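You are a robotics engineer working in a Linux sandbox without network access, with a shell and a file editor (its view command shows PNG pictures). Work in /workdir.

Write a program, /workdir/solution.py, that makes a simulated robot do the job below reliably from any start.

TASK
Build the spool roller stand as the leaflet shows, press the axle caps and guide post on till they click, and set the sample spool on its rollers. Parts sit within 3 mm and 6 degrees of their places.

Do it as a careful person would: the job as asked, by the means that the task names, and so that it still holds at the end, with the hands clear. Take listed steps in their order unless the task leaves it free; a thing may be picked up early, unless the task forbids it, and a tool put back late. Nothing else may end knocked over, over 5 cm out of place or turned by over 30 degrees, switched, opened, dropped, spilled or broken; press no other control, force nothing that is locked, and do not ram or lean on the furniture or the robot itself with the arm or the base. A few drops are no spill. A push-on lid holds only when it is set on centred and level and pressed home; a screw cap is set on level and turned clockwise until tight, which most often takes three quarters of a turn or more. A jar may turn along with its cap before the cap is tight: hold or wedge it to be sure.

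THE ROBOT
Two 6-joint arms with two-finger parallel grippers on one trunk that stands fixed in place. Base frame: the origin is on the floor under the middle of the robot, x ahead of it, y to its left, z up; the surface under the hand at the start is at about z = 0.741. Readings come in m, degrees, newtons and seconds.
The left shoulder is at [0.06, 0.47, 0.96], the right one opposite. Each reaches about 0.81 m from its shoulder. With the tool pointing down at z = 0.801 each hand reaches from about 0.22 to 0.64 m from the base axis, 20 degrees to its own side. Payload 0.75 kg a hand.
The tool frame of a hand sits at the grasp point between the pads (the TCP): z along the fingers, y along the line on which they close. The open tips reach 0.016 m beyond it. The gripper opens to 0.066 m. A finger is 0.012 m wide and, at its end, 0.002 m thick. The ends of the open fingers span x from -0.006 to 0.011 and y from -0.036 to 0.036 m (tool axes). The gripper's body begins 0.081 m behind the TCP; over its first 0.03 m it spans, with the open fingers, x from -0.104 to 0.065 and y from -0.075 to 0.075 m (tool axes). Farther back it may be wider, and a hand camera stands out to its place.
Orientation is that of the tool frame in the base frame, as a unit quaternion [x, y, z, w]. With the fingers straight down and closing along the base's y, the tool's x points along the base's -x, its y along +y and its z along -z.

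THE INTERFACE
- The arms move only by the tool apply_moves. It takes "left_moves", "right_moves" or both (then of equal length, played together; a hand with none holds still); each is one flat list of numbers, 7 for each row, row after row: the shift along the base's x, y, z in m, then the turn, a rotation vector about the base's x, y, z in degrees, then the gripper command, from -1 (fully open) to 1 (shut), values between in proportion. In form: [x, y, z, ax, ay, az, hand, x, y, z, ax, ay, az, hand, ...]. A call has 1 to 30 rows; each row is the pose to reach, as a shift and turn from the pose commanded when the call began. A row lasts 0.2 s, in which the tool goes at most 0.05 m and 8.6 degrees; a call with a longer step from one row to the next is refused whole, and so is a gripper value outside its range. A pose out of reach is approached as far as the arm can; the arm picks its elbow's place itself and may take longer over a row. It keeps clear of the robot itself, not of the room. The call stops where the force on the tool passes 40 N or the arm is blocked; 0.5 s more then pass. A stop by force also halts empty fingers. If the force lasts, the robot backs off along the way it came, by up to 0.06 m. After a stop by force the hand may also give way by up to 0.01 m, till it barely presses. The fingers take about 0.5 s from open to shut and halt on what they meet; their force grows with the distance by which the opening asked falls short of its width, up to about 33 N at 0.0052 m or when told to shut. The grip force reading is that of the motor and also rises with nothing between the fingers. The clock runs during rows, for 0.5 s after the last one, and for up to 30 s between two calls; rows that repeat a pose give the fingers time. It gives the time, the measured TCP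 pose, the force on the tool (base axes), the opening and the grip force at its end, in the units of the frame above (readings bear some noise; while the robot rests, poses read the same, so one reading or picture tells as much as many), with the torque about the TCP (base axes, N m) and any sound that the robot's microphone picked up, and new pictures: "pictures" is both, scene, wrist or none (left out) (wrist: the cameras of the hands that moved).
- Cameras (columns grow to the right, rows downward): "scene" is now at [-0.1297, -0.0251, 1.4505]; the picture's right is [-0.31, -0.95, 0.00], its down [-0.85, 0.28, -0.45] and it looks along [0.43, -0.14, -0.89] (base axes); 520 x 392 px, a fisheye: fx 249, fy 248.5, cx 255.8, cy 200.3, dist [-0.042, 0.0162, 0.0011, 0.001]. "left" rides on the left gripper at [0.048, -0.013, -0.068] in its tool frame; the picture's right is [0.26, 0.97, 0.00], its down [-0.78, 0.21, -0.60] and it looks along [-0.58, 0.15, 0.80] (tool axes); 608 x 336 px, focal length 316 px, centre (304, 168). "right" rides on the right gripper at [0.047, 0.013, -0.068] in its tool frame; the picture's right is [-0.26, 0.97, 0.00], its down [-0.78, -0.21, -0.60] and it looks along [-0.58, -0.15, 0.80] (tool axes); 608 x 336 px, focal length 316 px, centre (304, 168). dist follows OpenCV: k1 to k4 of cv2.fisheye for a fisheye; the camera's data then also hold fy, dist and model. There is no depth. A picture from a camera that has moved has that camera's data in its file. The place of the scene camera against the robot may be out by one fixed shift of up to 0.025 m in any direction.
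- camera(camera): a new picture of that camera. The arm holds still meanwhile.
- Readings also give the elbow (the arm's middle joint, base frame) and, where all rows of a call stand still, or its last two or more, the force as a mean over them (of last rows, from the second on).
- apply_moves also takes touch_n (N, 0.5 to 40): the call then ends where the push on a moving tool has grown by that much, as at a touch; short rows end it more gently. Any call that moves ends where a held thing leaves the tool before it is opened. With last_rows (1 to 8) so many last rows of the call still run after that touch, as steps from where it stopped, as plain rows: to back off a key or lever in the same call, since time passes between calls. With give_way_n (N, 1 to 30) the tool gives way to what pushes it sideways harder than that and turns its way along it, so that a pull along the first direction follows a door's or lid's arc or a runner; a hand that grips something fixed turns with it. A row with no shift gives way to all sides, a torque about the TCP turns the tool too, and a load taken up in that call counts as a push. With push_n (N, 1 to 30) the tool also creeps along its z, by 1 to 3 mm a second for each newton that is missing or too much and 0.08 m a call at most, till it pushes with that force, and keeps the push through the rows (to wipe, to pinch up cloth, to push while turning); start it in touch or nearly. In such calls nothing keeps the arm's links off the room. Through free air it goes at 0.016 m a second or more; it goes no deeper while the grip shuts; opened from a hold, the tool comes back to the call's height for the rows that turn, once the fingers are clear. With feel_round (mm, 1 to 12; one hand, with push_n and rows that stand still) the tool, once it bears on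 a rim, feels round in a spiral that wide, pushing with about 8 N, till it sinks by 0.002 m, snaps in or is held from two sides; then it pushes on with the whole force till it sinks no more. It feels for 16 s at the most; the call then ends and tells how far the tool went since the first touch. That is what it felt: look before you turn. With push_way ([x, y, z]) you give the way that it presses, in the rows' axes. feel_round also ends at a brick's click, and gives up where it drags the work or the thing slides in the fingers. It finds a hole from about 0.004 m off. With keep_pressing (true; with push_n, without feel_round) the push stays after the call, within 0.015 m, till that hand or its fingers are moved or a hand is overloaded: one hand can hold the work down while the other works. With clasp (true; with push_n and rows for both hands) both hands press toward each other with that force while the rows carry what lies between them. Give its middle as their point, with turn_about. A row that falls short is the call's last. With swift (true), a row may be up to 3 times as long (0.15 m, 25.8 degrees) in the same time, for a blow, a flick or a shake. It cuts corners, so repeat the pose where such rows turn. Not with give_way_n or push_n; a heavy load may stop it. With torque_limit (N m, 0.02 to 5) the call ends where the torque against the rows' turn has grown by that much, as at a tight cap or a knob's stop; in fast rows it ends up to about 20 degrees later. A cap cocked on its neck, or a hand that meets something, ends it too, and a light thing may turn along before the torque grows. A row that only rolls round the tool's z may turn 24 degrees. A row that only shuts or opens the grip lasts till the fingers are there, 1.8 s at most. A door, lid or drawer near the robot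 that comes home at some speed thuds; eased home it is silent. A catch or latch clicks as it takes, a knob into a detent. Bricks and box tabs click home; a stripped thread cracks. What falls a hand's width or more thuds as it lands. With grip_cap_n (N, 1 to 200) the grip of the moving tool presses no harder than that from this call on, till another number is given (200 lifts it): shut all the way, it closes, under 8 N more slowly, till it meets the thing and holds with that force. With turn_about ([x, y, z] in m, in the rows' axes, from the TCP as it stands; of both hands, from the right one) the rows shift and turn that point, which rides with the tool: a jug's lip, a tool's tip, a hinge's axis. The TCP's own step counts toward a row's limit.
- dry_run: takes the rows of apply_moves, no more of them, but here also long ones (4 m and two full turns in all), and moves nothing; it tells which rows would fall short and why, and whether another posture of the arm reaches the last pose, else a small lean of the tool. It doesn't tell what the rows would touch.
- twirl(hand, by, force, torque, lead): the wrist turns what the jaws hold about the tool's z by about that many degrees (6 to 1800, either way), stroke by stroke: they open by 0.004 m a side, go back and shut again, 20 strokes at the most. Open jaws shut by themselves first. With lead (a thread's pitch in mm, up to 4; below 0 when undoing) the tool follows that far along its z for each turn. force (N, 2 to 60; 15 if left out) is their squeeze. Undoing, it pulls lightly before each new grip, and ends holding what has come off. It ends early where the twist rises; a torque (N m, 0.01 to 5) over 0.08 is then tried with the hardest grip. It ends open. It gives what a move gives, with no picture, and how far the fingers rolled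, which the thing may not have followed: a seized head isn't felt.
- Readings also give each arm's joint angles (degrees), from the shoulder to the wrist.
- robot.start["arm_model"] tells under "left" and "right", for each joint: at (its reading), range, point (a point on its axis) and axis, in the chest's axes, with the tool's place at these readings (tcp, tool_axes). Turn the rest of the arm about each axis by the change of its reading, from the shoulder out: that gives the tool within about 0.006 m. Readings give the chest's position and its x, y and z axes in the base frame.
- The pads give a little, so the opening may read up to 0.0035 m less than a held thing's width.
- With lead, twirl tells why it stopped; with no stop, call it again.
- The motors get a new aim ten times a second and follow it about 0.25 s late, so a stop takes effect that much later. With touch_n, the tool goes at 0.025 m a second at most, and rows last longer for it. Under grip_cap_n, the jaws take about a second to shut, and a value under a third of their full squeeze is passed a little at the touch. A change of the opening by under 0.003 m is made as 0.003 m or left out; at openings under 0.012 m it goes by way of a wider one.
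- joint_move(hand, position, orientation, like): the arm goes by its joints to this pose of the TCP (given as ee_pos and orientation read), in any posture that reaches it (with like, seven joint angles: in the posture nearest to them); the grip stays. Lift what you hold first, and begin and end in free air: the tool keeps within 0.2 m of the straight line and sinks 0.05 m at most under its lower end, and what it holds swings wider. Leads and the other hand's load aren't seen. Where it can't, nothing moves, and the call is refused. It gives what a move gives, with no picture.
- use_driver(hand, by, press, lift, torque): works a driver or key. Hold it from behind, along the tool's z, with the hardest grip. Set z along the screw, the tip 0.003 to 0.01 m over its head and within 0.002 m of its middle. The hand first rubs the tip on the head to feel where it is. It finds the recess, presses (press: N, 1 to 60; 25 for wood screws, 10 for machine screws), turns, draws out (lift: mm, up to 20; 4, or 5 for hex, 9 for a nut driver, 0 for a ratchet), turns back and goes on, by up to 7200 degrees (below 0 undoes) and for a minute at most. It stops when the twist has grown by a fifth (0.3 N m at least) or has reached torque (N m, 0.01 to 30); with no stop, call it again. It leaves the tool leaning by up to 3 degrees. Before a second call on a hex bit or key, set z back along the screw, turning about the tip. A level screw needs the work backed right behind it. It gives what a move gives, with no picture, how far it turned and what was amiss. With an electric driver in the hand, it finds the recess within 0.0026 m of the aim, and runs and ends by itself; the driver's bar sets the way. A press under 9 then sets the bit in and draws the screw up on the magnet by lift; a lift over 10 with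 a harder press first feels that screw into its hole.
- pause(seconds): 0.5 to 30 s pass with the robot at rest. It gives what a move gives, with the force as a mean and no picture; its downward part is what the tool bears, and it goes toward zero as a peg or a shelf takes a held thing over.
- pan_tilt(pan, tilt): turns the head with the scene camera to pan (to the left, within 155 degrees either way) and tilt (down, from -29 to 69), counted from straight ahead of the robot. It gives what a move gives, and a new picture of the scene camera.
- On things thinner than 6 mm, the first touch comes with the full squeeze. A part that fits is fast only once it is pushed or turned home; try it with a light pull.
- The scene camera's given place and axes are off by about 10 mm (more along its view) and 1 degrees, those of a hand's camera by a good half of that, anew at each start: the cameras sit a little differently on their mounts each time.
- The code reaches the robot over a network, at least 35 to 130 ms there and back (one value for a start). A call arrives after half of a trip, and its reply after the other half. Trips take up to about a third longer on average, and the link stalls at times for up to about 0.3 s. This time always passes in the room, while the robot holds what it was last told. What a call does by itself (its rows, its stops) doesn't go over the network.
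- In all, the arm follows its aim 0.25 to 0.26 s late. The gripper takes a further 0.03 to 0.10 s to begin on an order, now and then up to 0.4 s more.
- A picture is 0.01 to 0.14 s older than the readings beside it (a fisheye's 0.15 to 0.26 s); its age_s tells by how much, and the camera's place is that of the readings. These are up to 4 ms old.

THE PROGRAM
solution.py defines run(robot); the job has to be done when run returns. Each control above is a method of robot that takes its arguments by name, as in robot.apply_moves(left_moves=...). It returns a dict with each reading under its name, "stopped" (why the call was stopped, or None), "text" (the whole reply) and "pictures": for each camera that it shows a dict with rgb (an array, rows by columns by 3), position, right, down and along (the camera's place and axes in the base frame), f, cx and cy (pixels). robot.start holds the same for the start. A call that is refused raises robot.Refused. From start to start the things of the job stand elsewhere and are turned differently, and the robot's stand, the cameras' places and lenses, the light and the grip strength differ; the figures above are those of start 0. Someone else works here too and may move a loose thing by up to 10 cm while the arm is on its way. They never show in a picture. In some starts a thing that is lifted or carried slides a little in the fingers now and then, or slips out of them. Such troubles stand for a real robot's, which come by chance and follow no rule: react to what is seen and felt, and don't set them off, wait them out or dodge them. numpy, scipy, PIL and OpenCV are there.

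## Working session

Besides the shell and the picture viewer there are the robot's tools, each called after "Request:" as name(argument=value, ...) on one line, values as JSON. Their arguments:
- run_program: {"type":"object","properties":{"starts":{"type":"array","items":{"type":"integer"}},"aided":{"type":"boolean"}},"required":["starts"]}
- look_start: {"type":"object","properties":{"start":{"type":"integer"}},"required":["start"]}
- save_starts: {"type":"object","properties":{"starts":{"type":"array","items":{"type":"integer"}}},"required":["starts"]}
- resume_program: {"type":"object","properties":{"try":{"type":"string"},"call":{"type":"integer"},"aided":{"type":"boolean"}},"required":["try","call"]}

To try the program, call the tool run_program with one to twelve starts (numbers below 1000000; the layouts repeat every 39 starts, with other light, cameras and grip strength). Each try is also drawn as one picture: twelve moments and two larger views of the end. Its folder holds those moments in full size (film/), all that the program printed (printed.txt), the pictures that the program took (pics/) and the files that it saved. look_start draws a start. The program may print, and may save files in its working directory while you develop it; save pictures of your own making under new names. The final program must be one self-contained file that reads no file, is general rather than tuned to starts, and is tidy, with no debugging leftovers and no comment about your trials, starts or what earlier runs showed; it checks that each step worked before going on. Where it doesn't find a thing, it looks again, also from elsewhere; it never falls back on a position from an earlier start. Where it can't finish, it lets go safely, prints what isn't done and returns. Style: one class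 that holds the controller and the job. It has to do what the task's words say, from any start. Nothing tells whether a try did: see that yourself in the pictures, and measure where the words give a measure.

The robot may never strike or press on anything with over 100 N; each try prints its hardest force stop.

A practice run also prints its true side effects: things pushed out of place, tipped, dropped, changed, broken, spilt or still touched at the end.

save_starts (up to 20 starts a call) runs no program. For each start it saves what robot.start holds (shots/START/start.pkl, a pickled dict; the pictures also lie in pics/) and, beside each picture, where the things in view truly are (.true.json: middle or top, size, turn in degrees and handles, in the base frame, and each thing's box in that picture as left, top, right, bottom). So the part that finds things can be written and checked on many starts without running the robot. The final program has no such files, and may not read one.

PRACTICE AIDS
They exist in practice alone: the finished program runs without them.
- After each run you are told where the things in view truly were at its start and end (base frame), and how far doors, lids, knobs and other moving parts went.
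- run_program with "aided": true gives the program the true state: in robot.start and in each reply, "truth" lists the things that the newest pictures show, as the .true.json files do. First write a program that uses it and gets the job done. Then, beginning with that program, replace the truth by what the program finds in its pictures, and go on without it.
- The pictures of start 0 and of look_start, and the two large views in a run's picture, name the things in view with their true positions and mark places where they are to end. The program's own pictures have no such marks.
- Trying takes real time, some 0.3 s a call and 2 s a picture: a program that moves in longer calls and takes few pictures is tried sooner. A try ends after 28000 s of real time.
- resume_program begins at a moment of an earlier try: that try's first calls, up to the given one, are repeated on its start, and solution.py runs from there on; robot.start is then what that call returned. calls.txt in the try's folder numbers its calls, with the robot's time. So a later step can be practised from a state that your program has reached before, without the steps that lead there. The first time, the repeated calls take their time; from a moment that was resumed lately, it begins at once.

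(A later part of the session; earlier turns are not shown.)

```bash
cd /workdir && cat tools/replay.py && cat > tools/axset.py <<'E'
# collects the in-hand axle sights with their truth
exec(open('/workdir/tools/replay.py').read()); S=[]
for d in sorted(glob.glob('/workdir/runs/09[48]_start*')+glob.glob('/workdir/runs/088_start*')+glob.glob('/workdir/runs/1*_start*')):
    run=d.split('/')[-1]; L=load(run)
    for l in open(d+'/ev.txt'):
        e=l.split()
        if e[2:3]==['fit'] and e[4:6]==['insp','axle'] and e[6]!='cap' and len(L['fits'][int(e[3])]['views'])>=2:
            b,t,V,F=restore(L,int(e[3])); T=sum([(lambda x:x['things'] if isinstance(x,dict) else x or [])(L['calls'][v[0]][2].get('truth')) for v in F['views']],[])
            B=[x for x in T if x['name']=='roller stand base']; A=[x for x in T if x['name']=='steel axle']
            if not(A and B): continue
            A=min(A,key=lambda x:norm(x['centre']-F['guess'][:3,3])); B=B[0]
            c=np.array(A['centre'])-[*B['centre'][:2],B['foot_top_z'][0]]+b.base.pose[:3,3]
            S.append(dict(name=f"{run.replace('_start','_')}:{e[3]}",views=V,guess=F['guess'],pose=F['pose'],tool=F['views'][0][3],base=b.base.pose,c=c,tilt=A['tilt'],ft=A['foot_top_z'],others=[b.bodies(t)+v.hand for v in V]))
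pickle.dump(S,open('/tmp/axset.pkl','wb')); print(len(S))
E
python3 tools/axset.py && cat > /tmp/a.py <<'E'
exec(open('/workdir/tools/replay.py').read()); S=pickle.load(open('/tmp/axset.pkl','rb')); ims=[]; seen=set()
for s in S:
    R=s['base'][:3,:3].T; f=lambda T:f"{(R@(T[:3,3]-s['c'])/MM).round().astype(int)} p{np.degrees(T[2,0]):.0f}"
    print(s['name'],f(s['guess']),f(s['pose']),'t',s['tilt']-90,end='; ')
    k=s['name'].split(':')[0]
    if k not in seen or '098_8' in k:
        seen.add(k); v=s['views'][1]; p=project(v,s['c'])[0]; M=np.array([[2,0,200-2*p[0]],[0,2,90-2*p[1]]],float)
        a,bb=project(v,apply(s['guess'],[-X*.05,X*.05]))[0]; M=cv2.getRotationMatrix2D(tuple(p),np.degrees(np.arctan2(*(bb-a)[::-1])),2); M[:,2]+=np.array([200,55])-p
        im=cv2.warpAffine(np.uint8(np.clip(v.rgb[...,::-1]*200,0,255)),M,(400,110),flags=cv2.INTER_CUBIC); cv2.putText(im,s['name'],(3,14),0,.45,(0,0,255),1); ims.append(im)
mont(ims,3)
E
python3 /tmp/a.py | sed 's/\[ */[/g; s/  */ /g'
```

```text
exec(open('/workdir/tools/dev.py').read())
def load(tag):
    d=sorted(glob.glob(f'/workdir/runs/{tag}*'),key=len)[0]; return pickle.load(open(d+'/log.pkl','rb'))
class End(BaseException): pass
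class Replay:
    class Refused(Exception): pass
    def __init__(s,L,stop=10**9): s.start=L['start']; s.c=L['calls']; s.i=0; s.stop=min(stop,len(s.c))
    def __getattr__(s,n):
        def f(**k):
            if s.i>=s.stop: raise End()
            m,_,r=s.c[s.i]
            if m!=n: print('diverged',s.i,m,n); raise End()
            s.i+=1; return r
        return f
KN={k.name:k for k in (BASE,BEARING,ROLLER,AXLE,CAP,POST,SPOOL,BEARING_RACK,AXLE_RACK)}
def restore(L,i):
    """builder, thing and views of logged fit i"""
    F=L['fits'][i]; b=Builder(Replay(L)); b.table=F['table']
    b.things=[Record(number=n,kind=KN[t[0]],pose=t[1],on=t[2],lost=t[3]) for n,t in enumerate(F['things'])]
    for t in b.things: t.on=None if t.on is None else b.things[t.on]
    b.base=b.things[0]; V=[]
    for call,side,cam,tool,w in F['views']:
        for h,(P,ww) in F['hands'].items(): b.arms[h].pose,b.arms[h].width=P,ww
        a=b.arms[side]; a.pose,a.width,a.mount=tool,w,inv(tool)@cam; b.robot.i=call; V.append(b.look(a))
    return b,b.things[F['n']],V,F
def show(b,t,v,T,sc=1.5,size=None):
    im=cv2.resize((np.clip(v.rgb[...,::-1]*.85,0,1)**.75*255).astype(np.uint8),None,fx=sc,fy=sc,interpolation=cv2.INTER_CUBIC); g=placed(b.group(t),T); P=[]
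    for k,(shape,W) in enumerate(g):
        e=visible_edges(v,shape,W,g[:k]+g[k+1:]+b.bodies(t)+v.hand)
        if not len(e.points): continue
        uv=project(v,apply(W,e.points))[0]; f,w=find_edges(v,e,W,2); ok=(w>0)&(norm(f-uv,axis=1)<1); P+=list(uv)
        for q,o,a in zip(uv,e.outer,ok): cv2.circle(im,tuple(np.round(((q+.5)*sc-.5)*8).astype(int)),6,((0,255,0) if a else (0,0,255)) if o else (255,255,0),-1,cv2.LINE_AA,3)
    if size: im=cv2.getRectSubPix(im,size,tuple(np.round(((np.max(P,0)+np.min(P,0))/2 if P else v.centre)*sc)+.5))
    return np.ascontiguousarray(im[::-1,::-1])
bearing 1: 2.5 2.6 2.5 2.6 2.6 2.5 2.5 2.5 None 
axle cap 1: 1.1 None 2.5 None None 0.8 0.9 0.9 None 
axle cap 2: 3.0 None 2.5 None None 2.5 2.5 2.5 None 
guide post 1: None None None None None None None None None Traceback (most recent call last):
  File "/workdir/tools/axset.py", line 4, in <module>
    run=d.split('/')[-1]; L=load(run)
                            ~~~~^^^^^
  File "<string>", line 3, in load
FileNotFoundError: [Errno 2] No such file or directory: '/workdir/runs/088_start1/log.pkl'
```

```bash
cd /workdir && sed -i "s/+glob.glob('\/workdir\/runs\/088_start\*')//" tools/axset.py && python3 tools/axset.py; cat > /tmp/a.py <<'E'
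exec(open('/workdir/tools/replay.py').read()); S=pickle.load(open('/tmp/axset.pkl','rb')); ims=[]; seen=set()
for s in S:
    R=s['base'][:3,:3].T; f=lambda T:f"{(R@(T[:3,3]-s['c'])/MM).round().astype(int)} p{np.degrees(T[2,0]):.0f}"
    print(s['name'],f(s['guess']),f(s['pose']),'t',s['tilt']-90,end='; ')
    k=s['name'].split(':')[0]
    if k not in seen:
        seen.add(k); v=s['views'][1]; p=project(v,s['c'])[0]
        a,bb=project(v,apply(s['guess'],[-X*.05,X*.05]))[0]; M=cv2.getRotationMatrix2D(tuple(p),np.degrees(np.arctan2(*(bb-a)[::-1])),2); M[:,2]+=np.array([200,55])-p
        im=cv2.warpAffine(np.uint8(np.clip(v.rgb[...,::-1]*200,0,255)),M,(400,110),flags=cv2.INTER_CUBIC); cv2.putText(im,s['name'],(3,14),0,.45,(0,0,255),1)
        ims.append(np.vstack([im,cv2.resize(np.uint8(np.clip(s['views'][0].rgb[::-1,::-1,::-1]*200,0,255)),(400,221),interpolation=cv2.INTER_AREA)]))
mont(ims,3)
E
python3 /tmp/a.py | sed 's/\[ */[/g; s/  */ /g'
```

```text
44
094_1:202 [2 -1 -1] p0 [1 0 -1] p-1 t -1; 094_1:227 [-1 -2 2] p1 [0 -2 1] p1 t 3; 094_6:187 [0 0 0] p0 [0 -1 0] p-0 t 0; 094_6:204 [1 0 -2] p1 [0 1 -2] p-0 t -3; 094_6:211 [0 1 -1] p0 [0 2 -4] p3 t -1; 094_6:218 [1 2 -4] p0 [1 0 -2] p-3 t -3; 094_8:196 [0 0 0] p1 [0 1 -2] p2 t 1; 098_0:218 [1 2 -4] p0 [1 2 -1] p-2 t -4; 098_0:257 [1 0 -3] p0 [1 1 0] p-2 t -3; 098_1:231 [2 0 -2] p-0 [2 0 -1] p-3 t -4; 098_1:250 [2 0 -4] p-0 [1 1 -5] p-0 t -5; 098_1:257 [1 0 -3] p0 [1 1 -5] p2 t -3; 098_1:264 [0 1 -4] p-0 [0 0 -4] p-0 t -4; 098_1:275 [1 -2 -1] p0 [1 0 -4] p3 t -2; 098_1:282 [0 2 -4] p0 [1 1 -3] p0 t -4; 098_1:289 [1 0 -2] p0 [1 1 -2] p-0 t -3; 098_1:300 [2 -3 -1] p1 [1 0 -3] p3 t 0; 098_1:307 [1 1 -4] p-0 [1 0 0] p-2 t -3; 098_12:193 [0 1 -5] p0 [0 2 -3] p-2 t -6; 098_12:200 [0 1 -1] p-0 [0 1 -2] p0 t -2; 098_12:228 [1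 1 -4] p1 [1 1 -1] p-2 t -3; 098_18:203 [1 0 -2] p-1 [1 -1 0] p-5 t -7; 098_18:210 [1 -3 6] p-0 [2 -2 2] p3 t 3; 098_18:227 [2 0 1] p0 [1 2 0] p-3 t -4; 098_25:192 [1 -2 -2] p1 [0 -2 0] p-2 t -4; 098_25:225 [1 -2 -5] p1 [1 -1 -4] p-2 t -4; 098_3:270 [1 2 -1] p-0 [1 3 -4] p1 t -1; 098_3:277 [0 1 -4] p0 [0 2 -6] p2 t -1; 098_3:284 [0 2 -5] p-0 [0 2 -5] p-0 t -4; 098_3:295 [0 2 -3] p1 [0 3 -4] p1 t -3; 098_3:302 [0 3 -3] p0 [0 2 -3] p1 t -3; 098_3:309 [-2 1 -2] p-0 [-1 1 -2] p-0 t -3; 098_3:320 [-1 1 -3] p0 [-1 1 -2] p-1 t -4; 098_3:327 [0 1 -1] p1 [0 0 1] p-1 t -1; 098_3:346 [2 0 -1] p1 [2 0 0] p1 t 1; 098_3:401 [1 4 0] p0 [1 1 0] p-0 t -1; 098_3:408 [1 0 1] p0 [0 0 0] p2 t 1; 098_3:415 [0 1 0] p-0 [0 2 -2] p2 t -1; 098_3:425 [1 1 -3] p0 [0 1 -1] p-1 t -4; 098_3:432 [0 2 4] p0 [0 1 0] p4 t 3; 098_3:540 [1 6 0] p0 [1 4 4] p-2 t -3; 098_3:547 [0 3 4] p0 [0 0 0] p1 t 0; 098_3:554 [-1 -1 4] p-0 [0 -1 1] p3 t 4; 098_8:196 [1 -1 3] p-0 [1 -1 1] p1 t -2; 
```

View /workdir/v/a.png

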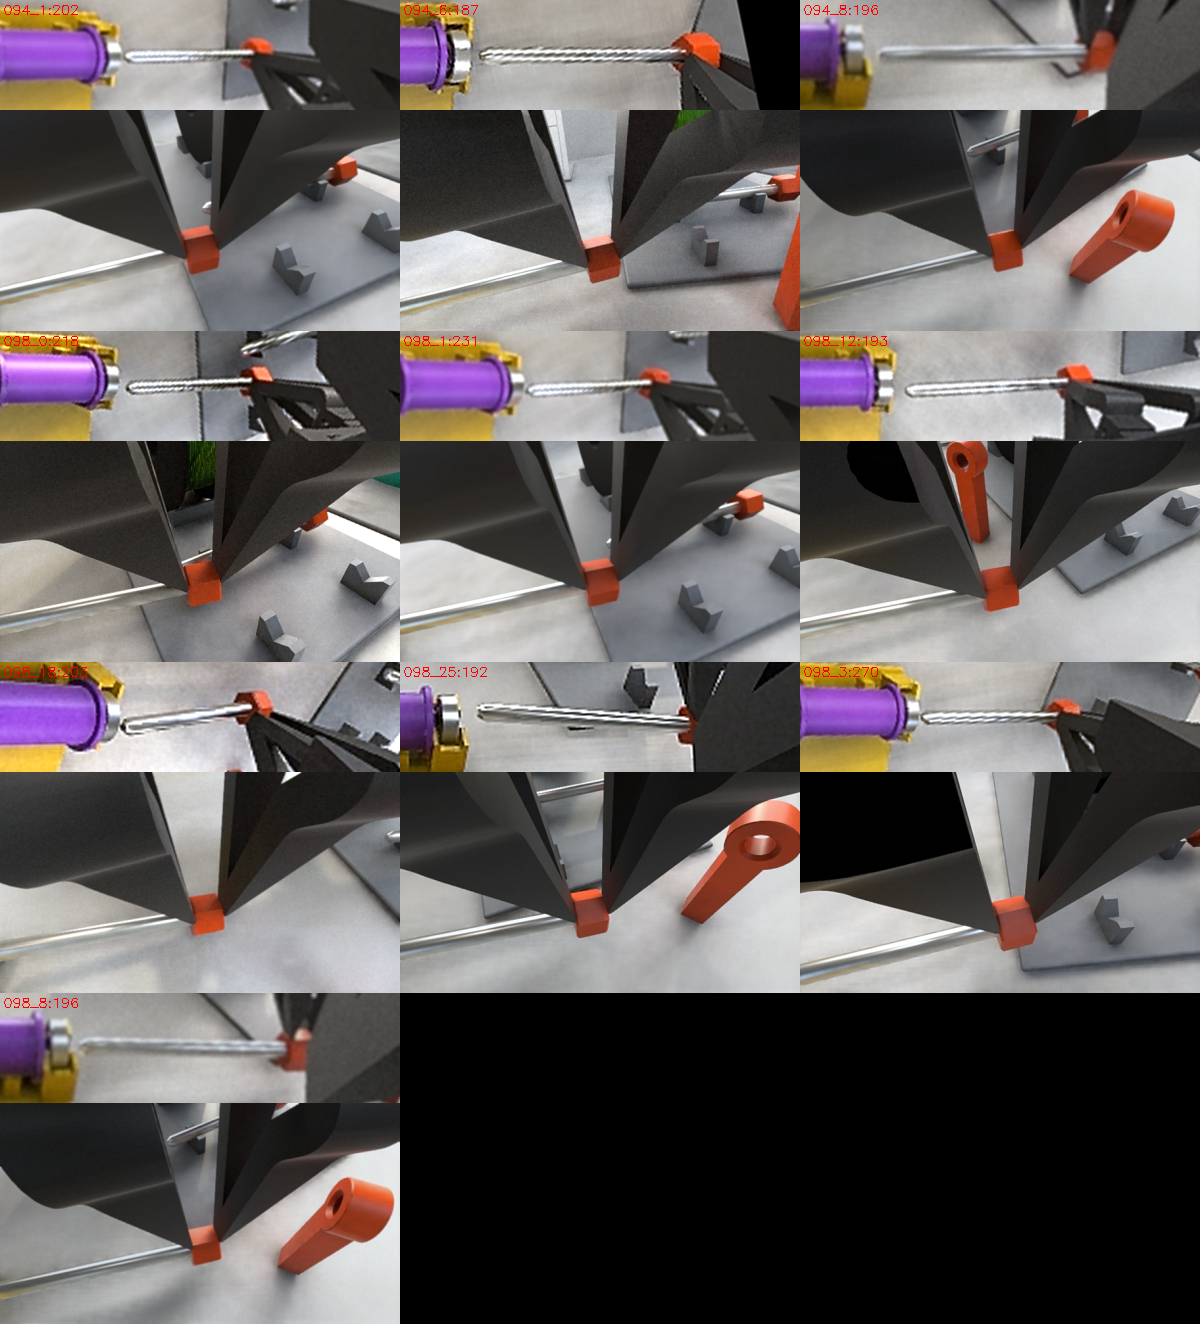

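```bash
cd /workdir && python3 - <<'E'
import glob,re
last=None
for f in sorted(glob.glob('runs/*/solution.py')):
    s=open(f).read(); m=re.search(r"AXLE = make_kind\(.*?(grips=.*?)\n[A-Z]",s,re.S); g=re.sub(r'\s+',' ',m.group(1)) if m else None
    if g!=last: print(f.split('/')[1],g)
    last=g
E
ls runs | sed -n '/^05[5-9]/,/^080/p' | tr '\n' ' '; grep -n -i "side grip\|creep\|AXLE.grips" tools/*.py | head
```

```text
019_start0 grips=pinches((50, 0, 0), Y, 19.5, range(-30, 46, 5), 4))
065_start12 grips=pinches((49, 0, 0), X, 14, range(-30, 30, 10), -4.4, spare=7))
076_start2 grips=pinches((49, 0, 0), X, 14, range(-30, 30, 10), -5.2, spare=7))
094_start1 grips=[grip for lean in range(-30, 30, 10) for grip in pinches((49, 0, 0), X, 14, [lean], -4.7, cost=0.9 - 0.03 * abs(lean), spare=7)])
055_start12 056_start12 057_start12 058_start12 059_start12 060_start12 061_start12 062_start12 063_start12 064_start12 065_start12 066_start12 067_start1 067_start2 067_start3 067_start7 068_start3 069_start3 070_start1 070_start12 070_start2 070_start3 071_start1 072_start1 073_start2 074_start2 075_start2 076_start2 077_start2 078_start2 079_start2 080_start2 tools/feas2.py:30:                st.costs+=np.array([2*(g.tool[0,2]+1) for g in AXLE.grips])[:,None]
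tools/x10.py:11:AXLE.grips = pinches((49, 0, 0), X, 14, range(-30, 30, 6), -4.4, spare=7)
tools/x10b.py:1:AXLE.grips = pinches((49, 0, 0), X, 14, range(-30, 30, 6), -4.4, spare=7)
tools/x6.py:11:AXLE.grips = pinches((49, 0, 0), X, 14, range(-30, 30, 10), -4.4, spare=7)
tools/x6b.py:1:AXLE.grips = pinches((49, 0, 0), X, 14, range(-30, 30, 10), -4.4, spare=7)
```

```bash
cd /workdir && ls runs | sed -n '/^03[0-9]/,/^054/p' | tr '\n' ' '; for r in $(ls runs | sed -n '/^03[4-9]/,/^054/p'); do n=$(grep -c 'PRINT' runs/$r/ev.txt 2>/dev/null); g=$(grep -c '^AXLE.grips' runs/$r/solution.py); echo "$r $n $g $(grep PRINT runs/$r/ev.txt | sed 's/.*PRINT //; s/  */ /g' | tail -4 | head -2 | cut -c1-110 | tr '\n' '|')"; done
```

```text
030_start12 031_start12 032_start12 033_start12 034_start12 035_start12 036_start12 037_start12 038_start12 039_start12 040_start12 041_start12 042_start12 043_start12 044_start12 045_start12 046_start12 047_start0 048_start0 049_start12 050_start12 051_start12 052_start12 053_start12 054_start12 034_start12 19 0 F4 w68.7 o67.0 h1.2,-0.2 n2.5,-0.3 B43 |79 -3 0 t0|F6 w67.2 o65.5 h-2.6,3.6 n-2.1,4.5 B43 |78 -5 2 t3|
035_start12 25 0 >85 -0.7 F4: o86.6 h1.4,0.3 n1.9,0.2 B41 |35 -1 3 t8 |89 1 2 t-2|>85 -1.5 F4: o86.5 h1.5,0.2 n2.0,0.2 B41 |35 -1 3 t8 |89 1 2 t-2|
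036_start12 11 0 >88 0 p10 F0: o89.6 h5.7,5.7 n7.5,-10.4 B41 |92 3 4 t4|>86 0 p10 F1: o89.0 h6.2,5.0 n8.2,-11.6 B41 |91 3 3 t3|
037_start12 17 0 (0, 0, 12) [ 1.2 -0.1 12. ] B42 |38 -1 12 t0 |88 -1 11 t-1|(0, 0, 16) [-1. 0.8 18.1] B42 |35 0 19 t-1 |85 -0 18 t-2|
038_start12 25 0 F18/26 o3.6 h0.5,-1.3 n0.3,-0.6 B41 |-37 -4 9 t-3 |35 -1 1 t2 |0 -3 5 t6 |18 -2 3 t-6|F18/28 o-1.4 h-0.1,-0.5 n-1.2,0.1 B42 |-37 -4 6 t-6 |36 0 1 t1 |0 -2 3 t4 |18 -1 2 t-4|
039_start12 19 0 F16/22 o-9.1 -3.9,2.0 B48 |69 -4 1 t2|0.7255822089653258 0.7924336303657857|
040_start12 3 0 B48 |36 0 0 t-6 |0 1 0 t-3 |70 -2 -2 t-4|EXC RuntimeError('there is no free way for the hand') ['build:1377', 'mount:1415', 'travel:863']|
041_start12 3 0 B48 |36 0 0 t-6 |0 1 0 t-3 |70 -2 -2 t-4|EXC IndexError('list index out of range') ['build:1377', 'mount:1414']|
042_start12 11 0 F21/25 o33.1 -0.5,1.8 B42 |35 0 0 t6 |29 0 0 t1|F21/24 o31.3 0.1,0.8 B42 |35 0 0 t6 |27 0 0 t1|
043_start12 16 0 0 0.0423 32.8 B41 |-38 0 5 t-18 |36 -1 0 t4 |2 0 3 t6 |15 0 2 t-4|B41 |-38 0 5 t-19 |36 0 0 t4 |1 0 2 t4 |15 0 2 t-4|
044_start12 7 0 F5/8 o-7.0 -13.2,4.4 [14.3 -9.2 3.6] B32 |36 0 0 t5 |26 1 0 t-1|B30 |36 -0 0 t5 |25 0 0 t-1|
045_start12 2 0 EXC TypeError("'NoneType' object is not iterable") ['build:1377', 'mount:1415', 'rel:1390']|10 calls 0 pics 807.6 s; real 19|
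046_start12 10 0 F18/27 o22.8 -1.0,-2.7 [-0.4 -0.1 -0.1] B41 |35 1 1 t6 |18 1 0 t1|F21/18 o21.8 -0.3,-1.7 [-0.4 -0. -0.3] B41 |-37 0 0 t-6 |35 1 0 t6 |18 1 0 t0|
047_start0 19 0 F14/17 o4.4 13.0,11.8 B4 |-1 -3 3 t2|F13/23 o-18.2 9.6,10.4 B17 |-2 -4 3 t0|
048_start0 2 1 EXC RuntimeError('the axle cannot be gripped') ['build:1377', 'mount:1309', 'pick:1172']|0 calls 0 pics 0 s; real 1|
049_start12 18 1 F16/17 o18.5 0.6,1.7 w12.9 B438,43 |36 0 0 t6 |20 1 0 t0|F19/15 o18.5 0.6,1.6 w12.9 B438,43 |36 0 0 t5 |20 1 0 t0|
050_start12 11 0 P15 span 46.2 g21 [-0.9 -0.4 -0.5 0.1 0.3 -0. ] B438,41 |-37 2 2 t-8 |35 -1 1 t6 |1 -0 2 t0 |16 -0 2 t-1|B438,41 |-37 1 2 t-7 |35 0 0 t6 |16 0 1 t-1|
051_start12 15 0 P15 s216 span 44.1 g30 16 B438,42 |-37 3 4 t-12 |36 0 2 t6 |2 1 3 t2 |15 1 2 t-2|B437,42 |-38 2 4 t-11 |35 0 0 t5 |0 1 2 t3 |14 1 1 t-3|
052_start12 16 0 P15 s216 span 38.7 g27 17 B439,41 |-39 5 9 t-12 |35 -1 2 t2 |0 2 5 t5 |12 2 4 t-6|B438,41 |-39 6 8 t-6 |36 0 0 t-4 |-1 3 4 t6 |13 2 3 t-6|
053_start12 15 0 P15 s216 span 43.9 g33 6 B436,44 |-38 1 5 t-18 |36 -0 3 t7 |2 -0 4 t2 |14 1 3 t-2|B437,24 |-39 4 6 t-24 |32 -11 16 t15 |0 -4 12 t-7 |11 -7 13 t7|
054_start12 12 0 P15 s213 w 45.8 g26 B438,41 |-38 0 1 t-7 |35 0 1 t6 |15 0 1 t-1|P20 s263 w 43.9 g33 B438,41 |-38 0 2 t-7 |34 0 1 t6 |14 0 1 t-1|
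```

```bash
cd /workdir && wc -l src/*.py && cat src/10_head.py src/20_arm.py src/30_solids.py src/40_parts.py
```

```text
   73 src/10_head.py
  108 src/20_arm.py
   96 src/30_solids.py
  208 src/40_parts.py
  247 src/50_vision.py
  120 src/60_plan.py
  172 src/70_control.py
  248 src/72_look.py
  446 src/74_handle.py
  180 src/76_job.py
 1898 total
"""Builds the spool roller stand with two arms.

The hand cameras fit solid models of the parts to their pictures, so every grasp and every
insertion is aimed by what the hand sees, not by what its motors read. Lengths are in metres and
angles in radians; the solid models are written in millimetres.
"""
from functools import cache, partial
from itertools import product, tee
from types import SimpleNamespace as Record

import cv2
import numpy as np
from numpy.linalg import inv, norm
from scipy.linalg import block_diag
from scipy.spatial.transform import Rotation

MM = 0.001
DEG = np.pi / 180
X, Y, Z = np.eye(3)
HANDS = ('left', 'right')


# ---------------------------------------------------------------- poses

def pose(shift=(0, 0, 0), turn=(0, 0, 0)):
    """The 4 x 4 matrix of a rotation vector followed by a shift."""
    T = np.eye(4)
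    T[:3, :3] = cv2.Rodrigues(np.array(turn, float))[0]
    T[:3, 3] = shift
    return T


def nudge(step):
    """The pose of six numbers: a shift and a rotation vector."""
    return pose(step[:3], step[3:])


def twist(T):
    """The shift and rotation vector of a pose."""
    return np.r_[T[:3, 3], Rotation.from_matrix(T[:3, :3]).as_rotvec()]


def apply(T, points):
    return np.asarray(points) @ T[:3, :3].T + T[:3, 3]


def gap(A, B):
    """Shift and turn that lead from pose A to pose B, in the axes that both are given in."""
    return np.r_[B[:3, 3] - A[:3, 3], twist(B @ inv(A))[3:]]


def moved(T, step):
    """Pose T shifted, and turned about its own origin, in the axes that it is given in."""
    result = pose(turn=step[3:]) @ T
    result[:3, 3] = T[:3, 3] + step[:3]
    return result


def frame(origin, z, y):
    """The pose with this z axis whose y axis lies nearest to the given one."""
    x = unit(np.cross(y, z))
    return np.vstack([np.c_[x, np.cross(unit(z), x), unit(z), origin], [0, 0, 0, 1]])


def turns(axis, count):
    """So many evenly spaced turns about an axis."""
    return np.array([pose(turn=axis * 2 * np.pi * k / count) for k in range(count)])


def unit(v):
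    return v / (norm(v, axis=-1, keepdims=True) + 1e-12)


# ---------------------------------------------------------------- the arms

SHOULDER = {'left': np.array([0.06, 0.47, 0.96]), 'right': np.array([0.06, -0.47, 0.96])}
LINKS = np.array([[0, 0, 0], [0, 0, 0], [0.05955, 0, 0.3], [0, 0, 0.3], [0, 0, 0], [0, 0, 0]])
AXES = np.array([Z, Y, Y, Z, Y, Z])
TOOL_LENGTH = 0.19974
JOINT_SIGNS = {'left': np.array([-1, 1, 1, -1, 1, -1]), 'right': np.ones(6)}
JOINT_LOW = np.radians([-120, -80, 30, -130, 14, -168])
JOINT_HIGH = np.radians([120, 66, 165, 130, 122, 168])
STIFFNESS = np.array([1.25, 4.7, 3.8, 1.2, 1.85, 0.25]) / DEG


def chain(side, q):
    """The frames of the six joints and of the tool."""
    frames, T = [], pose(SHOULDER[side])
    for link, axis, angle in zip(LINKS, AXES, q):
        T = T @ pose(link, axis * angle)
        frames.append(T)
    return np.array(frames + [T @ pose(Z * TOOL_LENGTH)])


def forward(side, q):
    return chain(side, q)[6]


def jacobian(side, q, point):
    """The shift and turn that each joint gives to a point that rides with the tool."""
    frames = chain(side, q)[:6]
    axes = np.einsum('jab,jb->ja', frames[:, :3, :3], AXES)
    return np.hstack([np.cross(axes, point - frames[:, :3, 3]), axes]).T


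def sag(side, q):
    """How far the arm's own weight bends each joint."""
    frames = chain(side, q)
    limbs = [unit(frames[2, :3, 3] - frames[1, :3, 3]), frames[2, :3, 2], frames[6, :3, 2]]
    moments = [[0, 5.6, 0, 0, 0, 0], [0, 2.1, 2.1, 0, 0, 0], [0, 0.5, 0.5, 0.5, 0.5, 0]]
    return (np.cross(limbs, -Z) @ jacobian(side, q, 0)[3:] * moments).sum(0) / STIFFNESS


def wrench(force, offset=(0, 0, 0)):
    """A force that acts at an offset from the fingertips, with its moment about them."""
    return np.r_[force, np.cross(offset, force)]


def lead(side, q, push):
    """How far the motors must lead the joints to bear the arm and to exert a wrench."""
    return jacobian(side, q, apply(forward(side, q), FINGERTIPS)).T @ push / STIFFNESS - sag(side, q)


def strength(side, point, way):
    """The most newtons with which the soft waist joint lets an arm push at a point."""
    return 7 * DEG * STIFFNESS[0] / max(abs(np.cross(point - SHOULDER[side], way)[2]), 0.28)


def friction(side, q):
    """How far each joint trails its motor when it slides."""
    return np.radians([0.28, 0.27, 0.2, 0.08, 0.08, 0.24]) + abs(sag(side, q)) * [0, 0.38, 0.38, 0, 0, 0]


def softness(side, q, way):
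    """How far the fingertips yield along a direction for each newton."""
    return ((way @ jacobian(side, q, apply(forward(side, q), FINGERTIPS))[:3]) ** 2 / STIFFNESS).sum()


def inverse(side, T):
    """Joint angles, elbow up and wrist unflipped, for a tool pose or an array of them."""
    wrist = T[..., :3, 3] - TOOL_LENGTH * T[..., :3, 2] - SHOULDER[side]
    upper, lower, span = norm(LINKS[2]), norm(LINKS[3]), norm(wrist, axis=-1)
    crook = np.arctan2(LINKS[2, 0], LINKS[2, 2])
    waist = np.arctan2(wrist[..., 1], wrist[..., 0])
    shoulder = np.arccos(wrist[..., 2] / span) - crook - np.arccos(
        np.clip((span ** 2 + upper ** 2 - lower ** 2) / (2 * span * upper), -1, 1))
    elbow = crook + np.arccos(np.clip((span ** 2 - upper ** 2 - lower ** 2) / (2 * upper * lower), -1, 1))
    pitch = shoulder + elbow
    forearm = np.stack([np.cos(waist) * np.sin(pitch), np.sin(waist) * np.sin(pitch), np.cos(pitch)], -1)
    hinge = np.stack([-np.sin(waist), np.cos(waist), 0 * waist], -1)
    R = np.stack([np.cross(hinge, forearm), hinge, forearm], -2) @ T[..., :3, :3]
    return np.stack([waist, shoulder, elbow, np.arctan2(R[..., 1, 2], R[..., 0, 2]),
                     np.arccos(np.clip(R[..., 2, 2], -1, 1)), np.arctan2(R[..., 2, 1], -R[..., 2, 0])], -1)


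def strain(side, T):
    """How awkward tool poses are: stretched, leaning or near a joint's end. Infinite out of reach."""
    q = inverse(side, T)
    leeway = np.minimum(q - JOINT_LOW, JOINT_HIGH - q).min(-1)
    cramps = [(70 * DEG - q[..., 2]) / (28 * DEG), 1.5 - q[..., 4] / (20 * DEG), 1.5 - leeway / (8 * DEG)]
    cost = (np.maximum(cramps, 0) ** 2).sum(0) + 0.05 * (q[..., 3] ** 2 + q[..., 5] ** 2) + 2 * (1 + T[..., 2, 2])
    return np.where(leeway > 0, cost, np.inf)


def row_count(side, a, b):
    """How many rows of a moderate length lead from one set of joint angles to another."""
    tools = [forward(side, q) for q in np.linspace(a, b, 7)]
    steps = np.array([gap(T, U) for T, U in zip(tools, tools[1:])]).reshape(6, 2, 3)
    return 6 * (norm(steps, axis=2) / [40 * MM, 7.5 * DEG]).max()


def read_joints(side, reply):
    """The joint readings, sharpened by the finer reading of the tool's pose."""
    q = np.radians(np.delete(reply[side + '_joint angles'], 2)) * JOINT_SIGNS[side]
    tool = pose(reply[side + '_ee_pos'], Rotation.from_quat(reply[side + '_orientation']).as_rotvec())
    weight = np.repeat([1 / (0.07 * MM), 1 / (0.05 * DEG)], 3)
    rows = np.vstack([jacobian(side, q, tool[:3, 3]) * weight[:, None], np.eye(6) / (0.035 * DEG)])
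    misfit = np.r_[gap(forward(side, q), tool) * weight, np.zeros(6)]
    return q + np.linalg.lstsq(rows, misfit, rcond=None)[0]


# ---------------------------------------------------------------- solid models

def prism(axis, low, high, outline, far_outline=None):
    """A convex solid between two outlines across an axis, as its two rings of corners."""
    rings = (low, outline), (high, outline if far_outline is None else far_outline)
    return np.vstack([np.insert(np.array(ring, float), axis, at, axis=1) for at, ring in rings])


def rectangle(a0, a1, b0, b1):
    return [(a0, b0), (a1, b0), (a1, b1), (a0, b1)]


def box(x0, x1, y0, y1, z0, z1):
    return prism(2, z0, z1, rectangle(x0, x1, y0, y1))


def polygon(radius, corners=24):
    angles = np.arange(corners) * 2 * np.pi / corners
    return radius * np.c_[np.cos(angles), np.sin(angles)]


def cylinder(radius, low, high, far_radius=None, corners=24):
    """A cylinder or cone along x."""
    return prism(0, low, high, polygon(radius, corners), polygon(far_radius or radius, corners))


def make_shape(spacing, **solids_by_colour):
    """The union of convex solids: their bounding planes, and points along the edges that lie bare."""
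    solids, colours, planes, edges = [], [], [], []
    for colour, group in solids_by_colour.items():
        for corners in group:
            corners, n = corners * MM, len(corners) // 2
            ring = np.arange(n)
            after = (ring + 1) % n
            a, b, c = corners[np.vstack([np.c_[ring, after, after + n], ring[:3] * n // 3, ring[:3] * n // 3 + n]).T]
            normals = unit(np.cross(unit(b - a), unit(c - a)))
            normals *= np.sign(((a - corners.mean(0)) * normals).sum(1))[:, None]
            for i, j in zip(ring, after):
                for start, end, face in (i, i + n, ring[i - 1]), (i, j, n), (i + n, j + n, n + 1):
                    run = corners[end] - corners[start]
                    count = max(1, int(norm(run) / (spacing * MM)))
                    edges += [np.r_[corners[start] + run * (k + 0.5) / count, unit(run), normals[i], normals[face],
                                    len(solids)] for k in range(count)]
            planes.append(np.c_[normals, -(normals * a).sum(1)])
            solids.append(corners)
            colours.append(colour)
    shape = Record(spacing=spacing * MM, solids=solids, colours=np.array(colours), corners=np.vstack(solids),
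                   planes=np.vstack(planes).astype(np.float32), starts=np.cumsum([0] + [len(p) for p in planes[:-1]]))
    shape.radius, shape.low, shape.high = norm(shape.corners, axis=1).max(), shape.corners.min(0), shape.corners.max(0)
    points, runs, one, other, solid = np.split(np.array(edges), [3, 6, 9, 12], axis=1)
    bare = np.ones(len(points), bool)
    for face, beyond in (one, other), (other, one):
        outward = unit(beyond - face * (face * beyond).sum(1, keepdims=True))
        bare &= distance(shape, points + 0.1 * MM * outward - 0.002 * MM * face) > 0
    shape.points, shape.runs, shape.faces = points[bare], runs[bare], np.array([one[bare], other[bare]])
    shape.paint = shape.colours[solid[bare, 0].astype(int)]
    return shape


def distance(shape, points):
    """About how far points lie outside a shape; negative inside."""
    heights = points.astype(np.float32) @ shape.planes[:, :3].T + shape.planes[:, 3]
    return np.maximum.reduceat(heights, shape.starts, axis=-1).min(-1)


def touches(shape, points, margin):
    """Whether any of the points comes within a margin of a shape."""
    near = points[((points > shape.low - margin) & (points < shape.high + margin)).all(1)]
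    return len(near) > 0 and distance(shape, near).min() < margin


def engulfs(shape, T, point, margin):
    """Whether a point lies within a margin of a shape at a pose."""
    return touches(shape, apply(inv(T), [point]), margin)


def collide(shape, T, other, U, margin):
    """Whether two shapes at their poses come within a margin of each other."""
    sides = (shape, other, inv(T) @ U), (other, shape, inv(U) @ T)
    for a, b, relative in sides:
        corners = apply(relative, b.corners)
        if (corners.min(0) > a.high + margin).any() or (corners.max(0) < a.low - margin).any():
            return False
    return any(touches(a, apply(relative, b.points), margin) for a, b, relative in sides)


def cast(shape, eye, points):
    """The share of the way from the eye to each point at which the ray enters the shape, or infinity."""
    slopes = (points - eye).astype(np.float32) @ shape.planes[:, :3].T
    slopes[slopes == 0] = 1e-12
    shares = -(shape.planes[:, :3] @ eye + shape.planes[:, 3] + 0.02 * MM).astype(np.float32) / slopes
    enter = np.maximum.reduceat(np.where(slopes < 0, shares, 0), shape.starts, axis=1)
    leave = np.minimum.reduceat(np.where(slopes > 0, shares, np.inf), shape.starts, axis=1)
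    return np.where(enter < leave, enter, np.inf).min(1)


# ---------------------------------------------------------------- the hand and the kit

FINGERTIPS = np.array([3.7, 0, 16]) * MM


def finger_solids(opening):
    tip = prism(2, -36, 16, rectangle(-19.97, 19.07, 5.14, 24.61), rectangle(-1.26, 8.73, 0, 1.56))
    root = prism(1, 5.1, 27, [(19, -36), (30, -51), (33, -60), (30, -70), (-31, -70), (-20, -36)])
    return [[(solid + Y * opening / 2) * [1, side, 1] for side in (1, -1)] for solid in (tip, root)]


@cache
def finger_shape(opening):
    """The fingers as the hand's camera sees them, at an opening in millimetres."""
    tips, roots = finger_solids(opening)
    return make_shape(1.5, black=tips, unseen=roots)


@cache
def hand_shapes(opening):
    """The fingers and, with room to spare, the camera, rail, bracket and wrist."""
    body = [box(30, 67, -27, 27, -110, -63), box(-35, 35, -81, 81, -135, -66), box(-108, 0, -30, 30, -130, -77),
            prism(2, -240, -110, polygon(48, 8))]
    return [make_shape(3, black=sum(finger_solids(opening), [])), make_shape(8, black=body)]


def vee(thickness, length, height, mouth, bottom):
    """A V block across x; the first, second and fourth measures are halves."""
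    return [prism(0, -thickness, thickness, [(0, 3), (s * length, 3), (s * length, height), (s * mouth, height),
                                             (0, bottom)]) for s in (1, -1)]


def pocket():
    """A V block between two notched and chamfered walls."""
    wall = np.array([(3.92, 3), (6.83, 3), (6.83, 25), (5.25, 25), (3.92, 21.16)])
    return (vee(3.92, 16.16, 21.66, 13.25, 8) + [box(s * 3.92, s * 6.83, -5.57, 5.57, 3, 17.67) for s in (1, -1)]
            + [prism(1, e * 5.57, e * 16.16, wall * [s, 1]) for e, s in product((1, -1), repeat=2)])


def socket():
    wall = np.array([(6.25, 3), (9.43, 3), (9.43, 17.69), (7.33, 17.69), (6.25, 16.19)])
    return [prism(axis, -9.43, 9.43, wall * [s, 1]) - Y * 67.05 for axis, s in product((0, 1), (1, -1))]


def pairs(solids, x, ys, z=0):
    """Copies of solids on both sides of the middle, in rows."""
    return [solid + [s * x, y, z] for solid, s, y in product(solids, (1, -1), ys)]


def at(x=0, y=0, z=0, turn=(0, 0, 0)):
    """A pose in millimetres and degrees."""
    return pose(np.array([x, y, z]) * MM, np.radians(turn))


def pinches(point, closing, width, leans, beyond=0, cost=0, spare=9, ways=(1, -1)):
    """Grips from above that close on a point, lean about the closing line and reach beyond the point."""
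    grips = []
    for lean, way in product(leans, ways):
        along = apply(pose(turn=closing * lean * DEG), -Z)
        tool = frame((point + along * beyond) * MM, along, way * closing) @ pose(-FINGERTIPS)
        grips.append(Record(tool=tool, width=width * MM, opening=round(width + spare), cost=cost))
    return grips


def tilts(point, closing, width, beyond=0, spare=9, ways=(1, -1)):
    """Grips that turn a fallen part by a right angle. The hand can lean farther to its camera's side."""
    return [grip for way in ways
            for grip in pinches(point, closing, width, (38 * way, -52 * way), beyond, 2, spare, [way])]


def prods(point):
    """The ways to set shut fingers on a point from above."""
    return pinches(point, Y, 0, range(-20, 21, 10), spare=0)


def vice(hook, butt, lean, way, out):
    """The tool pose with one fingertip at a hook and the other so far out from a part's end when that is home."""
    outer = butt + X * np.sign(butt[0]) * out
    closing = unit(outer - hook)
    along = apply(pose(turn=closing * lean * DEG), closing * closing[2] - Z)
    return frame((outer + hook) / 2, along, way * closing) @ pose(-FINGERTIPS)


def vices(hook, butt, lean, out, cost=0):
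    """The grips that squeeze a part, which stands so far out, toward something on the stand."""
    shut, ends = norm(np.subtract(butt, hook)), np.array([hook, butt]) * MM
    return [Record(tool=vice(*ends, lean, way, out * MM), at=partial(vice, *ends, lean, way), shut=shut * MM,
                   opening=min(66, round(shut + out + 7)), cost=cost) for way in (1, -1)]


def head_vices(y):
    """The vices between the V block under a roller and the axle's head."""
    return [grip for side in (1, -1)
            for grip in vices((14, y + 12.6 * side, 9.5), (58, y + 2 * side, 12), -40 * side, 16)]


def flange_vices(y, x, radius):
    """The vices between a roller's far flange and a point beyond it, so far from the axle."""
    return [grip for lean in range(-30, 31, 10) for grip in vices(
        *apply(pose((0, y, 23), X * lean * DEG), [(-26, 0, 12.5), (x, 0, radius)]), -lean, 2, (lean / 25) ** 2)]


def pocket_holds(y):
    """The grips on a far pocket that leave the most room for the other hand."""
    return [grip for lean in (36, 42, 48, 54)
            for grip in pinches((-34, y, 20), Y, 32, [-lean], cost=(54 - lean) / 12, spare=8)]


def make_kind(name, colour, shape, rests, grips=(), alike=turns(X, 1), freedom=None, weight=0.2, holds=()):
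    """A kind of thing: how it looks, rests on a table and is gripped, which turns leave it alike or are free."""
    return Record(name=name, colour=colour, shape=shape, rests=rests, grips=grips, alike=alike,
                  freedom=alike if freedom is None else freedom, weight=weight, holds=holds)


ROUND = turns(X, 48)
BEARING = make_kind(
    'bearing', 'blue', make_shape(1, steel=[cylinder(10.9, -3.4, 3.4)],
                                  blue=[cylinder(9.4, s * 3.3, s * 3.5) for s in (1, -1)]),
    rests=[at(z=11), at(z=3.5, turn=Y * 90)], alike=ROUND,
    grips=[grip for beyond, cost in ((-5, 0), (-6, 0.3), (-7, 1))
           for grip in pinches((0, 0, 0), X, 7, [0], beyond, cost, ways=[1])] + tilts((0, 0, -5), Y, 22, -2.5, ways=[1]))
ROLLER = make_kind(
    'roller', 'purple', make_shape(1.5, purple=[cylinder(11.86, -25.15, 25.15), cylinder(14.72, 25.15, 27.77),
                                                cylinder(14.72, -27.77, -25.15)]),
    rests=[at(z=15), at(z=28, turn=Y * 90)], alike=ROUND,
    grips=pinches((0, 0, 0), Y, 24, range(-50, 51, 10), 5, ways=[1]))
for two_ended in BEARING, ROLLER:
    two_ended.alike = two_ended.freedom = np.vstack([ROUND, ROUND @ at(turn=Z * 180)])
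AXLE = make_kind(
    'axle', 'orange', make_shape(1.5, orange=[cylinder(9.7, 42, 56, corners=6)],
                                 steel=[cylinder(3.7, -52, 42, corners=16), cylinder(1.6, -55.5, -52, 3.7, 16)]),
    rests=[at(z=6.5, turn=Y * -2.8)], alike=turns(X, 6), freedom=ROUND, weight=0.4,
    grips=[grip for lean in range(-30, 30, 10)
           for grip in pinches((49, 0, 0), X, 14, [lean], -4.7, cost=0.9 - 0.03 * abs(lean), spare=7)])
CAP = make_kind(
    'axle cap', 'black', make_shape(1, black=[cylinder(9.85, -6.16, 6.16, corners=6)]
                                    + [cylinder(9.85, s * 6.16, s * 6.95, 8.9, 6) for s in (1, -1)]),
    rests=[at(z=8.5), at(z=7, turn=Y * 90), at(z=7, turn=Y * -90)], alike=turns(X, 6), freedom=ROUND,
    grips=pinches((-1.5, 0, 0), Y, 19.5, range(-45, 46, 10), 3) + tilts((0, 0, -1.5), Y, 19.5))
POST = make_kind(
    'guide post', 'orange', make_shape(1, orange=[box(-6, 6, -6, 6, -32.6, 23.4),
                                                  prism(1, -6.01, 6.01, polygon(9.9)) + Z * 23.4]),
    rests=[at(z=33.5), at(z=6, turn=X * 90), at(z=8.3, turn=Y * 86)], alike=turns(Z, 2),
    grips=pinches((0, 0, 8), Y, 12, range(-50, 51, 10), spare=14)
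    + tilts((0, 0, -8), X, 12, spare=12) + tilts((0, 0, -8), Y, 12, spare=12))
SPOOL = make_kind(
    'spool', 'green', make_shape(4, black=[cylinder(70, s * 20.2, s * 22.5, corners=48) for s in (1, -1)],
                                 green=[cylinder(57, -20.2, 20.2, corners=48)]),
    rests=[at(z=70)], alike=ROUND, weight=2.5, grips=pinches((0, 0, 0), X, 45, [0], -38, spare=20))
BASE = make_kind(
    'base', 'yellow', make_shape(2, yellow=[box(-42.6, 42.6, -79.6, 79.6, 2.26, 4.68)] + socket() + pairs(
        pocket(), 35.95, (-20, 60)) + pairs(vee(3.06, 13.96, 16.73, 10.92, 5.6), 17.05, (-20, 60))),
    rests=[at()], weight=0.8,
    grips=[grip for point, closing, width, cost in (
        ((0, -67, 11), X, 19, 0.6), ((0, -67, 11), Y, 19, 0.3), ((36, -20, 12), X, 14, 0), ((-36, -20, 12), X, 14, 0),
        ((36, -20, 13), Y, 32, 0), ((-36, -20, 13), Y, 32, 0), ((36, 60, 12), X, 14, 0.5), ((-36, 60, 12), X, 14, 0.5),
        ((36, 60, 13), Y, 32, 0.3), ((-36, 60, 13), Y, 32, 0.3))
        for grip in pinches(point, closing, width, range(-48, 49, 12), cost=cost, spare=8)])
BEARING_RACK = make_kind(
    'bearing rack', 'purple', make_shape(2.5, grey=[box(-75.3, 75.3, -130.2, 130.2, 1, 3)] + pairs(
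        pocket(), 36, (-105, -40), -4) + pairs(vee(3.06, 13.96, 16.73, 10.92, 5.6), 17.05, (30, 100), -1.1)),
    rests=[at()], holds=[(BEARING, at(x, y, 20)) for y in (-105, -40) for x in (36, -36)]
    + [(ROLLER, at(0, y, 22)) for y in (30, 100)])
AXLE_RACK = make_kind(
    'axle rack', 'green', make_shape(2.5, grey=[box(-75.5, 75.5, -125.2, 125.2, 1, 3)]
                                     + pairs(vee(3, 9, 19.1, 6, 12.8), 30, (-108, -55))),
    rests=[at()], holds=[(AXLE, at(3, y, 18)) for y in (-108, -55)] + [(SPOOL, at(0, 53.3, 74))])
TRUNK = make_shape(20, unseen=[box(-100, 178, -600, 600, 800, 870)])
FOOTPRINT = make_shape(10, unseen=[box(-50, 50, -87, 87, -9, 40)])
WORK_ROOM = make_shape(10, unseen=[box(-68, 68, -96, 96, -9, 80), box(-150, -43, -85, 125, 25, 80),
                                   box(43, 180, -55, 95, 25, 80), *(box(43, 170, y - 20, y + 20, 9, 80) for y in (-20, 60))])
LEAFLET = make_shape(20, unseen=[prism(0, -450, 450, [(0, 0), (250, 0), (250, 280), (180, 280)])])


def make_step(kind, seat, way, depth, nose=0 * X, short=0, caught=0, presses=(), relies=(), holds=(), ratchets=()):
    """A step of the leaflet: a part's seat on the base, the way out of it and how far out the part is free.

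    The part goes in nose first, while the other hand steadies the base by one of the holds, and is let
    go so far short of its seat. Once it is caught, one of the presses drives it home, helped by one of
    the ratchets. It relies on the parts of some earlier steps staying in their seats.
    """
    return Record(kind=kind, seat=seat, way=way, depth=depth * MM, nose=nose * MM, short=short * MM,
                  caught=caught * MM, presses=presses, relies=relies, holds=holds, ratchets=ratchets)


def withdrawn(step, out, dip=3):
    """The motion that takes a part so far out of its seat.

    An axle goes in with its nose dipped, or it would drive the near bearing up out of its pocket.
    """
    pivot = pose(step.seat[:3, 3]) @ at(35)
    dip *= min(out / (90 * MM), 1) ** 2 * (step.kind is AXLE)
    return pivot @ at(turn=-Y * dip) @ inv(pivot) @ pose(step.way * out)


ROWS = 60, -20
STEPS = [
    *(make_step(BEARING, at(x, y, 24), Z, 13) for y in ROWS for x in (36, -36)),
    *(make_step(ROLLER, at(0, y, 23), Z, 18, presses=prods((0, y, 38))) for y in ROWS),
    *(make_step(AXLE, at(1, y, 23.5), X, 95, -52 * X, 18, 20.7, head_vices(y), [4 + row], pocket_holds(y),
                flange_vices(y, -38.5, 8)) for row, y in enumerate(ROWS)),
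    *(make_step(CAP, at(-51.5, y, 24), -X, 11, 4 * X, 1, 7, flange_vices(y, -58.5, 0), [4 + row, 6 + row])
      for row, y in enumerate(ROWS)),
    make_step(POST, at(0, -67, 39.3), Z, 13, -33 * Z, 1, 9, prods((0, -67, 76))),
    make_step(SPOOL, at(0, 20, 94.6), Z, 10, relies=[4, 5])]
AXLES_DONE = 8
```

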